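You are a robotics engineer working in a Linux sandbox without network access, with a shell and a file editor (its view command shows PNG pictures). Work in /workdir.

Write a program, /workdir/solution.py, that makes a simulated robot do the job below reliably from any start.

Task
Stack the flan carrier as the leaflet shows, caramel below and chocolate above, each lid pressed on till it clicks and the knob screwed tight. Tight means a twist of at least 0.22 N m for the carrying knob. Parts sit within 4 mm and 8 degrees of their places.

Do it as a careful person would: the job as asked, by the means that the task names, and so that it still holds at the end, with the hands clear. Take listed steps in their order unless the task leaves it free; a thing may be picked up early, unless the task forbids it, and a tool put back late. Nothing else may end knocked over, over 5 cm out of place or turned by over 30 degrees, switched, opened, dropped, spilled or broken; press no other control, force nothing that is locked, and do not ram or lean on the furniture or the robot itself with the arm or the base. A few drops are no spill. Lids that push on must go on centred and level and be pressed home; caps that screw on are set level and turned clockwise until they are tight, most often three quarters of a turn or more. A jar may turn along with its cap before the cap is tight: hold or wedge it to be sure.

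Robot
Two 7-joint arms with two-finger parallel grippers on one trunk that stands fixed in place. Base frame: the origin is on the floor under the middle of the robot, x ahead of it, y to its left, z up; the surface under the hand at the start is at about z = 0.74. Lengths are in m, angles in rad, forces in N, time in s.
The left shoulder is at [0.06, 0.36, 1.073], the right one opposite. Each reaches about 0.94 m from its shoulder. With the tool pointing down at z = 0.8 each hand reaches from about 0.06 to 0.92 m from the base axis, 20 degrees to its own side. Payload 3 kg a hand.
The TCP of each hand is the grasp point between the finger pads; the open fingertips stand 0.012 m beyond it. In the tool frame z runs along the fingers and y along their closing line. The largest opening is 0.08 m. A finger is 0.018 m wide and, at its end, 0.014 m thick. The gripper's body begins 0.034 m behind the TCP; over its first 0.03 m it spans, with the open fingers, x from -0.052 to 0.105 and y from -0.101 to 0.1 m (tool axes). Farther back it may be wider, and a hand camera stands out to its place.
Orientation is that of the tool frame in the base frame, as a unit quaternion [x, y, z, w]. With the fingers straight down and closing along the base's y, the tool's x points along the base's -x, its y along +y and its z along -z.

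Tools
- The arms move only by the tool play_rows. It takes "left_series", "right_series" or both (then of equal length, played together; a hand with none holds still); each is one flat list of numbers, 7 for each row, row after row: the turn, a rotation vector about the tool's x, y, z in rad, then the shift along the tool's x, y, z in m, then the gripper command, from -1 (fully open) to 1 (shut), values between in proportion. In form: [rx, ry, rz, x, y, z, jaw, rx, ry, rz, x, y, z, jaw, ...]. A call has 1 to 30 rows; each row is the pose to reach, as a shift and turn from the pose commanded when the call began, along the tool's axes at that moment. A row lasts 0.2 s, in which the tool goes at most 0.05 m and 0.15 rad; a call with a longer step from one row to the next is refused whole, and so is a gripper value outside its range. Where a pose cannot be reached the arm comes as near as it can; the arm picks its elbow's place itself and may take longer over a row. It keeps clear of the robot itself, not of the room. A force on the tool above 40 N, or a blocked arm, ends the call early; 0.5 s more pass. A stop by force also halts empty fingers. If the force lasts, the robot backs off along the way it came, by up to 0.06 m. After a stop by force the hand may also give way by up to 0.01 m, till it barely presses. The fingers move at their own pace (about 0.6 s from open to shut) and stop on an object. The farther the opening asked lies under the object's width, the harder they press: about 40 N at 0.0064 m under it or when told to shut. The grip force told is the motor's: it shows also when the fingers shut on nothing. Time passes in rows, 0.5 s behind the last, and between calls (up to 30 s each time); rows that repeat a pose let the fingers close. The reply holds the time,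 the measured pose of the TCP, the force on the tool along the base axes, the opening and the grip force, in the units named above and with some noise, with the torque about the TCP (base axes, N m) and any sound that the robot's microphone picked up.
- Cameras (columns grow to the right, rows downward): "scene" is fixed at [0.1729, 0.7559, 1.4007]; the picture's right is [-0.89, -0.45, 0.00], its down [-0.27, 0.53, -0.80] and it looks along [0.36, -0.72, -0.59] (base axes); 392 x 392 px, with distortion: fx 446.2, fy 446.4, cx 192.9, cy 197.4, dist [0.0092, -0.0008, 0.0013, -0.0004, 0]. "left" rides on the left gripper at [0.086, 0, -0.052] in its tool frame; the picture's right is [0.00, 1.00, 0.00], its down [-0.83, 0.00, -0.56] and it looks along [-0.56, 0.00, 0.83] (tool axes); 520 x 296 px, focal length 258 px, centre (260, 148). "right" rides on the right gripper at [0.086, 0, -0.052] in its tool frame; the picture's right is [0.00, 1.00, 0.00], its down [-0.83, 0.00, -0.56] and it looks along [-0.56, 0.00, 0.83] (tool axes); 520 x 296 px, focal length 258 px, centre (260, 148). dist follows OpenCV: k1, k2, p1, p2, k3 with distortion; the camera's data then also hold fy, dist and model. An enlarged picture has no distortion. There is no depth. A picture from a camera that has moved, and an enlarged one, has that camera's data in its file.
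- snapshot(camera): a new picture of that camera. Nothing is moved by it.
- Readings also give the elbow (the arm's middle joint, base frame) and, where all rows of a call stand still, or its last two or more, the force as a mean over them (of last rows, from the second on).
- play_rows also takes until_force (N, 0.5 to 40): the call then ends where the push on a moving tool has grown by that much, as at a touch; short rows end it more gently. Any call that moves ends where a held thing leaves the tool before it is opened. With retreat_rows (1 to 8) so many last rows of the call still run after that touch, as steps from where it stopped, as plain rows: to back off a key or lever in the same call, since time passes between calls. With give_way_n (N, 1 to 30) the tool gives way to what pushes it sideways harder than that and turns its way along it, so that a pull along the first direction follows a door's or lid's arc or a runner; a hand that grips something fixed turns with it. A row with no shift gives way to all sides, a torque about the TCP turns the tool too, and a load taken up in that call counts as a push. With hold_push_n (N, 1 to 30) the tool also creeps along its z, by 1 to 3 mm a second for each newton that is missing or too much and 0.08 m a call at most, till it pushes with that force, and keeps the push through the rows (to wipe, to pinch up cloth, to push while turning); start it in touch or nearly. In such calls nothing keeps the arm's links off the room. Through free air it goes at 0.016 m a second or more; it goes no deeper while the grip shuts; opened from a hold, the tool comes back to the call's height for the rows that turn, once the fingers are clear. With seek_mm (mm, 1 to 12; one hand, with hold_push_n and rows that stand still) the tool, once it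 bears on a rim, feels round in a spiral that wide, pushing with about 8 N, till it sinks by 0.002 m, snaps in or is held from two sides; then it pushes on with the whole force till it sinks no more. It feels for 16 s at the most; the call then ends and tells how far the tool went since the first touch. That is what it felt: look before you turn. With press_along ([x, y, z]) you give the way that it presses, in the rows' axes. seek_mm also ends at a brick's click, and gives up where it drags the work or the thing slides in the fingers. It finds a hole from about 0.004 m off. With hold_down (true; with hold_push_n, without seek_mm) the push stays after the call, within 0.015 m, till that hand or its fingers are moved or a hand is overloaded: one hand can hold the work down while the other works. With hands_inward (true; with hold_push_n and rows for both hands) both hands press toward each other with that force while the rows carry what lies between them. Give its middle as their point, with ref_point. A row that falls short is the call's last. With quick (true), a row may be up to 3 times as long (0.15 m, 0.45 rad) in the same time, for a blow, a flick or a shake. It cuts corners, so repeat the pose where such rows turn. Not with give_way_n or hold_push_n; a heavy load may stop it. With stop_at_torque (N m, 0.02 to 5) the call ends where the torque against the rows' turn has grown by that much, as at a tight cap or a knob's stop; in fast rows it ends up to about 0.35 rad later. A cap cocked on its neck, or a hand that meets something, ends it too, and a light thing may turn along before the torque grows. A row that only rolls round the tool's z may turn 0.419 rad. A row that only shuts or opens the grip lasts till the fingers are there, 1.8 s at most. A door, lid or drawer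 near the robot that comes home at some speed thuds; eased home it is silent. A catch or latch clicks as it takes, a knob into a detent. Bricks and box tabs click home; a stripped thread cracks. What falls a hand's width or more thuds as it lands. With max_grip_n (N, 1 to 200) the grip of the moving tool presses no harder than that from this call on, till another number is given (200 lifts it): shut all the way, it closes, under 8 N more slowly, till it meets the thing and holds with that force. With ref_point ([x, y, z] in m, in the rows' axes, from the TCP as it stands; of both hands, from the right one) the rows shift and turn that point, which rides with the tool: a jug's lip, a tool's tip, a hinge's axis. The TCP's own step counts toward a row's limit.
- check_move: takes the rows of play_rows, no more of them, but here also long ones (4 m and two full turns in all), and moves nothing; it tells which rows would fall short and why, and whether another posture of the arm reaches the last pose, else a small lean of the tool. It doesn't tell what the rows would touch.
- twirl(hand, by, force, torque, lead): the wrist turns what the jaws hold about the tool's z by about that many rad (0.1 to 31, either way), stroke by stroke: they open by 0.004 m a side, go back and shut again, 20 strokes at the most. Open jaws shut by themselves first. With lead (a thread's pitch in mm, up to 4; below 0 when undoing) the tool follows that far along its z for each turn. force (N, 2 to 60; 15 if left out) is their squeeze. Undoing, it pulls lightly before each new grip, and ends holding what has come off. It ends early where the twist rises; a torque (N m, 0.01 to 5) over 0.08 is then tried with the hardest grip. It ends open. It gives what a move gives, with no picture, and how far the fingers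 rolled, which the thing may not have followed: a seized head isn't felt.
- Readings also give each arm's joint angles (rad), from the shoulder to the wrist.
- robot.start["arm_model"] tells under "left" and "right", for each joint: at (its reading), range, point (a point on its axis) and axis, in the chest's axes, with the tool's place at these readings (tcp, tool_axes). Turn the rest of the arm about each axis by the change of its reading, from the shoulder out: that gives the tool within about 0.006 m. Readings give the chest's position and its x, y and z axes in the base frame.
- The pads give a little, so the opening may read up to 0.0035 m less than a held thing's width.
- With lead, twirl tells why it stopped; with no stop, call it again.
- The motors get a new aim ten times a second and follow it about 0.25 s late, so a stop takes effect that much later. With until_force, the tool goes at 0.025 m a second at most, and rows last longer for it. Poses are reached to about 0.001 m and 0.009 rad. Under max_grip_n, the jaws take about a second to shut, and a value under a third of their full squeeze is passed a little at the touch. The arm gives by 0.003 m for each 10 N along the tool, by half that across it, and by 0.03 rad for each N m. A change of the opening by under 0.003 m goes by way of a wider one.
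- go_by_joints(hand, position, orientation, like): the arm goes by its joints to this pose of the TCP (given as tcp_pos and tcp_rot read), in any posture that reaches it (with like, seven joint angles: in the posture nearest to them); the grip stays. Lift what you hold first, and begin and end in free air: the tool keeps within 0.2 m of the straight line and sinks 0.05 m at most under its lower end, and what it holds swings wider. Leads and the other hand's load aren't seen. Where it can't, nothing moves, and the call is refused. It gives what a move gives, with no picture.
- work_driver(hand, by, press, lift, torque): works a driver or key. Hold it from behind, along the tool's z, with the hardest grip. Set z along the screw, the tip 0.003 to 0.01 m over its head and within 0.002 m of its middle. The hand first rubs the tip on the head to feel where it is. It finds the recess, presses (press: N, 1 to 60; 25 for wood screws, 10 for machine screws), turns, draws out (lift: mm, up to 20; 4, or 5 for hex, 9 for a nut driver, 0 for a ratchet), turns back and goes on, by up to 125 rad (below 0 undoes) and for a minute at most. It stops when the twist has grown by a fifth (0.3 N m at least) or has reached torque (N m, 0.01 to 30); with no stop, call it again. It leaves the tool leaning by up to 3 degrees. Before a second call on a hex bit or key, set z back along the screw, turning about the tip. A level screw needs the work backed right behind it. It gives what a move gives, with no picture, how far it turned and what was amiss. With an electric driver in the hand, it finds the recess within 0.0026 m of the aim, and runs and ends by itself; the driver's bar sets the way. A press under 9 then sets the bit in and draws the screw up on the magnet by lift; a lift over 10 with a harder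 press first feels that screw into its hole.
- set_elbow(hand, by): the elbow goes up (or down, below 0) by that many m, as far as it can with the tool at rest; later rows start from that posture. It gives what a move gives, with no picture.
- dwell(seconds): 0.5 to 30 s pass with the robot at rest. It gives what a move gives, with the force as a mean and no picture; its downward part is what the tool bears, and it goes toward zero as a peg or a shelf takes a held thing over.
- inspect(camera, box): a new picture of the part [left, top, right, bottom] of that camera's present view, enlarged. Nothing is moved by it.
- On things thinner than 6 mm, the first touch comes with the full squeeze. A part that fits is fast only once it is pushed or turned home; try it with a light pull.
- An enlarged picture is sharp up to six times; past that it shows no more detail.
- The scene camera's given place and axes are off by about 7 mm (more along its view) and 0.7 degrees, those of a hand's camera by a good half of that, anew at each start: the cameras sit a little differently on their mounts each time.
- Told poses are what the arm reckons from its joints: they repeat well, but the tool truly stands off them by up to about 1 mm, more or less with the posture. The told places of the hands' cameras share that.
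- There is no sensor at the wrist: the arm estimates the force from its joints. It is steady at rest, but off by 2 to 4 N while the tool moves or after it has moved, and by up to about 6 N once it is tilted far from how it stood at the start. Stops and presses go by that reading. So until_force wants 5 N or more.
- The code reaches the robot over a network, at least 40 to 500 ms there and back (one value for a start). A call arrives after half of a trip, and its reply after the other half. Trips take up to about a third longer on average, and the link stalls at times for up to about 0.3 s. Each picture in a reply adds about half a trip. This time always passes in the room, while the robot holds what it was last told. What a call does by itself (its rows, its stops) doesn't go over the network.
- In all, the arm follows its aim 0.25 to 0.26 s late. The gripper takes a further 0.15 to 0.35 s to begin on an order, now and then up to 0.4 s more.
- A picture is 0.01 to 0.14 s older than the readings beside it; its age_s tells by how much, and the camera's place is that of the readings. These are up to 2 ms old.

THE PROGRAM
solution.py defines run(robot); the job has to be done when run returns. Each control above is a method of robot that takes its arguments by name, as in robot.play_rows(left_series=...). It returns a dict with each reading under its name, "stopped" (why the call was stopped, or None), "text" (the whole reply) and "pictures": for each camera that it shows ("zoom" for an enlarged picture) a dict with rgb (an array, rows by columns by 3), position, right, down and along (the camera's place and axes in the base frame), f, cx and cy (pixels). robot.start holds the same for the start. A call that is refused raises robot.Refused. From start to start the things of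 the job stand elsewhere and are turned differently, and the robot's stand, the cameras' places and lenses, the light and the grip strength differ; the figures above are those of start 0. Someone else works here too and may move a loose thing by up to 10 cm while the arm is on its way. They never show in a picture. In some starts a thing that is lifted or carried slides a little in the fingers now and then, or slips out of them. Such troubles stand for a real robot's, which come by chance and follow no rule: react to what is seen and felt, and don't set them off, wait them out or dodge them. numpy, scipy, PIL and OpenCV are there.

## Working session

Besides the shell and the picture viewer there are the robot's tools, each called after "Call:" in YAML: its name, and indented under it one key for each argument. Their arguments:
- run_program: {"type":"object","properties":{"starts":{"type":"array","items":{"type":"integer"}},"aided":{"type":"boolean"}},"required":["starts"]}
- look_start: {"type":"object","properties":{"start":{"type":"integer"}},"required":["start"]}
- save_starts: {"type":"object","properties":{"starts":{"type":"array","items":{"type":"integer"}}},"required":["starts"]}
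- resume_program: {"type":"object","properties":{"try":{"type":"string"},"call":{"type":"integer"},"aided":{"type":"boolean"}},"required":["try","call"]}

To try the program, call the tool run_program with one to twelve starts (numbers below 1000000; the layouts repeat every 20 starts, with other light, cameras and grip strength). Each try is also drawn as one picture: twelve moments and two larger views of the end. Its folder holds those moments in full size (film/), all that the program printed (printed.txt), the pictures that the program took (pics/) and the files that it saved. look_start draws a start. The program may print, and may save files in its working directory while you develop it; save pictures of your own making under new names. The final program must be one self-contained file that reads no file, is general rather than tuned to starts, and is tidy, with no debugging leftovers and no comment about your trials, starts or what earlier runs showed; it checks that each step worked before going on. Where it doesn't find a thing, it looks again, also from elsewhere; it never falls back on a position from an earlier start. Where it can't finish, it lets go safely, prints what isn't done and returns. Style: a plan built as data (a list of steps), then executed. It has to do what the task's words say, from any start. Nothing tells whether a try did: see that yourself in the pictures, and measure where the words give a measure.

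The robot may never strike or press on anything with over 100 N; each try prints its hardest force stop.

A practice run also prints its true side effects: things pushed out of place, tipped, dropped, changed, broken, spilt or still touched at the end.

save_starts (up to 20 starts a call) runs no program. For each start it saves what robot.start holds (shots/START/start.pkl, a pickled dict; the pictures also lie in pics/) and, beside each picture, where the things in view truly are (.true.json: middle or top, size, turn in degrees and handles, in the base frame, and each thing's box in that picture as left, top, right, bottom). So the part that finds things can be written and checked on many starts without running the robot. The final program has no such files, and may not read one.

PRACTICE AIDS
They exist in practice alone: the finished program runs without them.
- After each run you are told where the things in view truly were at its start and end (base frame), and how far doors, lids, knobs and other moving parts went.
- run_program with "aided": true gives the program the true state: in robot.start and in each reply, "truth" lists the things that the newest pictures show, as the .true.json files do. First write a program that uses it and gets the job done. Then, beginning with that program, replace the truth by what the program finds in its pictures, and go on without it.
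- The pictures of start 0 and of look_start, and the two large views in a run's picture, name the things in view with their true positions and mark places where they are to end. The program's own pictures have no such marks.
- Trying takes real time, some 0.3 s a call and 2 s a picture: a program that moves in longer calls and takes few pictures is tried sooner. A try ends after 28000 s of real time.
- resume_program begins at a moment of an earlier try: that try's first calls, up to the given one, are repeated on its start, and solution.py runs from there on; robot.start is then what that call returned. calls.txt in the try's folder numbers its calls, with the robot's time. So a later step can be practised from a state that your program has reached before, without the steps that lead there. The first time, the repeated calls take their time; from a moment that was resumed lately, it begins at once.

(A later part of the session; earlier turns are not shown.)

View /tmp/m.png

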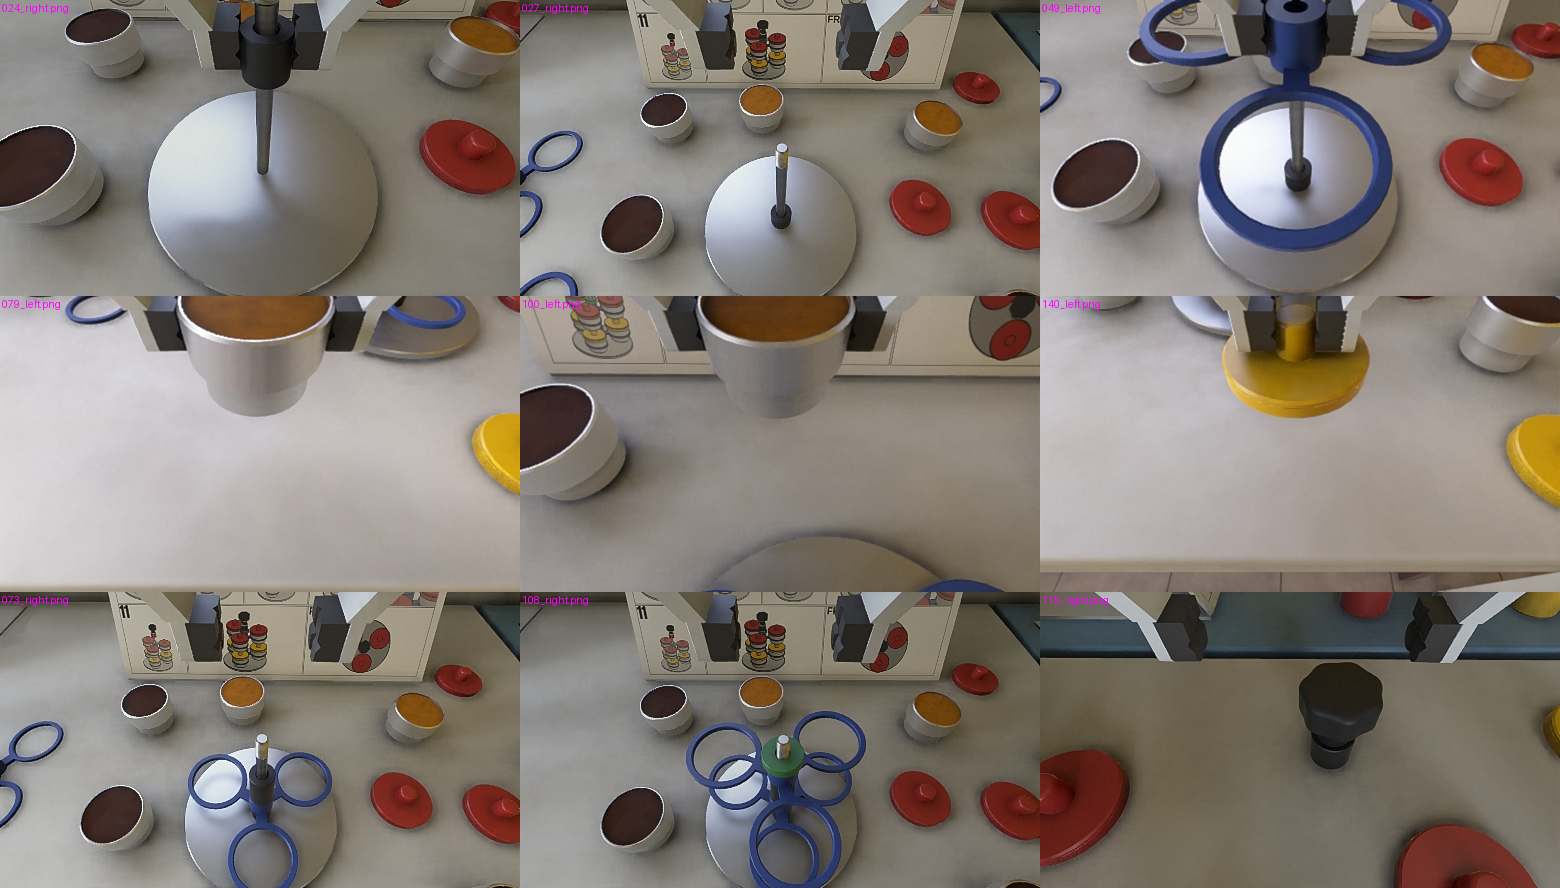

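```bash
cd /workdir/runs && ls 007_start19 011_start19; sed -n '125,170p' 007_start19/calls.txt | cut -c1-200; tail -12 013_start19/calls.txt | cut -c1-250; tail -20 013_start19/printed.txt | cut -c1-330
```

```text
007_start19:
calls.txt
film
film.png
pics
printed.txt
solution.py

011_start19:
calls.txt
film
film.png
pics
printed.txt
solution.py
125 150.3 s play_rows
126 151.5 s play_rows
127 152.1 s play_rows
128 153.3 s play_rows
129 154.4 s play_rows
130 155.6 s play_rows
131 156.8 s play_rows
132 157.9 s play_rows
133 159.1 s play_rows
134 160.2 s play_rows
135 161.4 s play_rows
136 161.5 s snapshot
137 164.0 s play_rows
138 164.9 s play_rows
139 165.0 s snapshot
140 166.2 s play_rows
165 401.6 s dwell
166 403.3 s play_rows
167 405.9 s dwell
168 407.6 s play_rows
169 410.2 s dwell
170 412.0 s play_rows
171 412.0 s snapshot
172 414.6 s dwell
173 416.4 s play_rows
174 418.9 s dwell
175 420.8 s play_rows
176 421.8 s play_rows
-0.036 0.31 (0.11, 20.0) 0.9089 -88.0 []
-0.072 0.27 (0.18, 20.1) 0.9088  []
-0.11 0.43 (0.23, 20.8) 0.9087  []
-0.148 0.55 (0.16, 20.0) 0.9086 -89.0 []
-0.19 0.52 (0.21, 20.3) 0.9085  []
-0.222 0.48 (0.41, 19.4) 0.9084  []
-0.266 0.66 (0.29, 20.0) 0.9085 -89.0 []
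-0.304 0.33 (0.26, 19.2) 0.9084  []
-0.341 0.45 (0.38, 18.5) 0.9083  []
-0.381 0.6 (0.37, 18.3) 0.9081 -89.0 []
-0.427 0.54 (0.29, 20.2) 0.9077  []
-0.467 0.51 (0.34, 21.4) 0.9076  []
-0.504 0.55 (0.45, 18.0) 0.9077 -89.0 []
-0.547 0.57 (0.27, 21.6) 0.9074  []
-0.59 0.58 (0.24, 18.8) 0.9072  []
-0.627 0.5 (0.31, 20.0) 0.9067 -89.0 []
-0.667 0.48 (0.14, 22.2) 0.906  []
-0.706 0.44 (0.38, 19.5) 0.9056  []
-0.743 0.57 (0.37, 18.7) 0.9055 -89.0 []
-0.781 0.59 (0.44, 20.0) 0.9052  []
```

```bash
cd /workdir/runs && for r in 007 011 013; do echo "== $r"; sed -n '/^def run/,$p' ${r}_start19/solution.py | cut -c1-220; done; grep -n "snap\|stopped\|rose" 007_start19/printed.txt | cut -c1-330 | tail -12; tail -8 011_start19/printed.txt | cut -c1-420
```

```text
== 007
def run(robot):
    L=Arm(robot,'left'); R=Arm(robot,'right')
    B=np.array([0.586,0.097])
    # settling test
    for tgt in ([0.45,0.25,0.95],[0.46,0.25,0.95],[0.46,0.25,0.90]):
        L.move(tgt,DOWN); print('e',((L.p-tgt)*1e3).round(1),end=' ')
        for i in range(3):
            L.read(robot.dwell(seconds=0.5)); print(((L.p-tgt)*1e3).round(1),end=' ')
        L.still(2); print('still',((L.p-tgt)*1e3).round(1))
    def pick(A,xy,z,w,yaw=0,grip=200):
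        Rm=Rz(rad(yaw))@DOWN
        A.move([A.p[0],A.p[1],max(A.p[2],0.95)])
        A.move([*xy,0.95],Rm,jaw=jawv(w))
        A.move([*xy,z+0.04],Rm,hold=2)
        A.move([*xy,z],Rm,hold=2,step=0.01)
        A.still(1,jaw=1,max_grip_n=grip); A.show('grip')
        A.move([*xy,z+0.05],Rm)
        robot.snapshot(camera=A.side)
        A.move([*xy,0.95],Rm)
    def ring(k): 
        a=rad(182+120*k); return B+0.048*np.array([math.cos(a),math.sin(a)])
    def cup(A,xy,k,yaw):
        pick(A,xy,0.774,0.08)
        Rm=Rz(rad(yaw))@DOWN; c=ring(k)
        A.move([*c,0.95],Rm); A.move([*c,0.82],Rm,hold=2); A.move([*c,0.816],Rm,hold=2); A.show('hover')
        robot.snapshot(camera=A.side)
        A.move([*c,0.775],Rm,step=0.003,until_force=5); A.show('seat')
        A.still(1,jaw=jawv(0.066)); A.move([*c,0.83],Rm); robot.snapshot(camera=A.side); A.move([*c,0.95],Rm)
    def lid(A,xy,k,yaw):
        pick(A,xy,0.763,0.05)
        Rm=Rz(rad(yaw))@DOWN; c=ring(k)
        A.move([*c,0.95],Rm); A.move([*c,0.84],Rm,hold=2); A.move([*c,0.83],Rm,hold=2); A.show('hover')
        robot.snapshot(camera=A.side)
        A.move([*c,0.80],Rm,step=0.002,until_force=5); A.show('touch')
        for i in range(12):
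            A.move(A.p-[0,0,0.001],Rm,hold=2); A.show('press')
            if A.rep[A.side+'_contact_force'][2]>30: break
        robot.snapshot(camera=A.side)
        A.still(1,jaw=jawv(0.036)); A.move([*c,0.86],Rm); robot.snapshot(camera=A.side); A.move([*c,0.95],Rm)
    cup(L,[0.432,0.222],0,33)
    cup(L,[0.721,0.121],1,-28)
    cup(L,[0.695,-0.082],2,32)
    lid(L,[0.421,0.059],0,33)
== 011
def run(robot):
    L=Arm(robot,'left'); R=Arm(robot,'right')
    B=np.array([0.586,0.097]); A=R
    K=np.array([0.642,-0.217])
    for yaw in (-90,0):
        Rm=Rz(rad(yaw))@DOWN
        R.move([*K,0.83],Rm,jaw=-1,hold=3); R.move([*K,0.790],Rm,step=0.01); R.still(1,jaw=1); R.show('grip')
        if yaw: R.still(1,jaw=-1); R.move([*K,0.83],Rm)
    R.move([*K,0.96],Rm); robot.snapshot(camera='right')
    Rm=Rz(rad(150))@DOWN
    R.move([*B,0.96],Rm); R.fine(np.array([*B,0.935]),Rm); zoom(robot,R,[*B,0.89],0.04)
    R.move([*B,0.90],Rm,step=0.002,until_force=5); R.show('touch'); zoom(robot,R,[*B,0.89],0.04)
    for k in range(4):
        rows=[]
        for i in range(1,6): rows+=[0,0,0.2*i,0,0,0,1]
        r=robot.play_rows(right_series=rows,hold_push_n=5,stop_at_torque=0.15); R.read(r); R.show('turn')
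        if r['stopped']: break
    zoom(robot,R,[*B,0.89],0.04)
    for k in range(3):
        r=robot.twirl(hand='right',by=12,force=20,torque=0.3,lead=1.25); R.read(r); R.show('twirl'); print({k:v for k,v in r.items() if not k.startswith(('left','right_','chest','text'))})
        zoom(robot,R,[*B,0.89],0.04)
    R.move([*B,0.98],jaw=-1);  robot.snapshot(camera='right')
== 013
def run(robot):
    R=Arm(robot,'right')
    def tq():
        r=robot.dwell(seconds=2); return r['right_torque'][2],r['right_contact_force'][2]
    R.still(1,jaw=1,max_grip_n=200); print('held',tq(),R.rep['right_gripper_width'])
    R.move(R.p-[0,0,0.004],step=0.001,until_force=5)
    R.still(10,hold_push_n=20,hold_down=True); print('pressed',tq(),R.p)
    y0=Rot.from_matrix(R.R@DOWN.T).as_rotvec()[2]
    for k in range(20):
        r=robot.play_rows(right_series=[0,0,0.02,0,0,0,1,0,0,0.04,0,0,0,1]+[0,0,0.04,0,0,0,1]*4,hold_push_n=20,hold_down=True); R.read(r)
        t=[t for t in robot.snapshot(camera='scene')['truth'] if 'base' in t['name']][0]['yaw'] if k%3==0 else ''
        print(round(Rot.from_matrix(R.R@DOWN.T).as_rotvec()[2]-y0,3),r['right_torque'][2],tq(),R.p[2],t,[l for l in r['text'].split('\n') if 'heard' in l or 'stopped' in l])
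    R.still(1,jaw=-1); R.move(R.p+[0,0,0.06])
6:seat 82.0 [0.5385 0.0954 0.7858] F [1.0, -0.1, -0.1] T [0.11, 0.15, 0.06] w 0.0528 g 32.5 ["stopped in row 13 (left hand): the force on the tool changed by as much as was asked; the commanded pose now lies on the row's line, as far along as the tool got"]
9:seat 105.0 [0.612  0.0567 0.7862] F [0.5, -0.3, 0.7] T [0.19, -0.09, 0.09] w 0.0532 g 33.1 ["stopped in row 12 (left hand): the force on the tool changed by as much as was asked; the commanded pose now lies on the row's line, as far along as the tool got"]
12:seat 127.0 [0.6084 0.1395 0.7862] F [-0.4, -0.1, 0.8] T [0.01, 0.03, 0.06] w 0.0532 g 32.5 ["stopped in row 12 (left hand): the force on the tool changed by as much as was asked; the commanded pose now lies on the row's line, as far along as the tool got"]
15:touch 147.9 [0.538  0.095  0.8089] F [1.3, -1.3, -1.6] T [0.1, 0.11, 0.03] w 0.015 g 33.6 ['heard: snap', "stopped in row 13 (left hand): the force on the tool changed by as much as was asked; the commanded pose now lies on the row's line, as far along as the tool got"]
19:press 152.1 [0.5381 0.0953 0.8081] F [1.2, -0.7, 1.7] T [0.05, 0.12, 0.06] w 0.015 g 33.3 ['stops so far: 1, the hardest at 40 N', 'stopped in row 1 (left hand): the force on the tool passed its limit at 40 N (the readings are from after the stop); the commanded pose is now the measured one']
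turn 161.4 [0.5862 0.0972 0.9164] F [-0.7, -1.7, 4.8] T [0.14, 0.04, 0.05] w 0.0363 g 32.5 []
turn 164.2 [0.5859 0.0972 0.9162] F [0.5, 0.5, 0.2] T [0.09, -0.12, 0.2] w 0.0363 g 33.3 ['stopped in row 5 (right hand): the torque grew by the amount asked; the commanded pose is now the measured one']
twirl 215.6 [0.5858 0.097  0.9129] F [0.9, -0.7, -0.8] T [0.09, -0.05, 0.04] w 0.0554 g 0.0 ['fingers rolled: 12.008', 'strokes: 5']
{'stopped': None, 't': 215.6, 'fingers rolled': 12.008, 'strokes': 5, 'pictures': {}}
twirl 268.3 [0.5867 0.0977 0.9111] F [-0.7, -1.7, -1.1] T [0.12, -0.12, 0.08] w 0.0554 g 0.1 ['fingers rolled: 12.008', 'strokes: 5']
{'stopped': None, 't': 268.3, 'fingers rolled': 12.008, 'strokes': 5, 'pictures': {}}
twirl 320.6 [0.5861 0.0976 0.909 ] F [-0.8, 0.6, 0.5] T [-0.07, -0.09, 0.05] w 0.0554 g 0.2 ['fingers rolled: 10.681', 'strokes: 6', 'stopped: the twist at the wrist rose to the torque asked for']
{'stopped': 'the twist at the wrist rose to the torque asked for', 't': 320.6, 'fingers rolled': 10.681, 'strokes': 6, 'pictures': {}}
```

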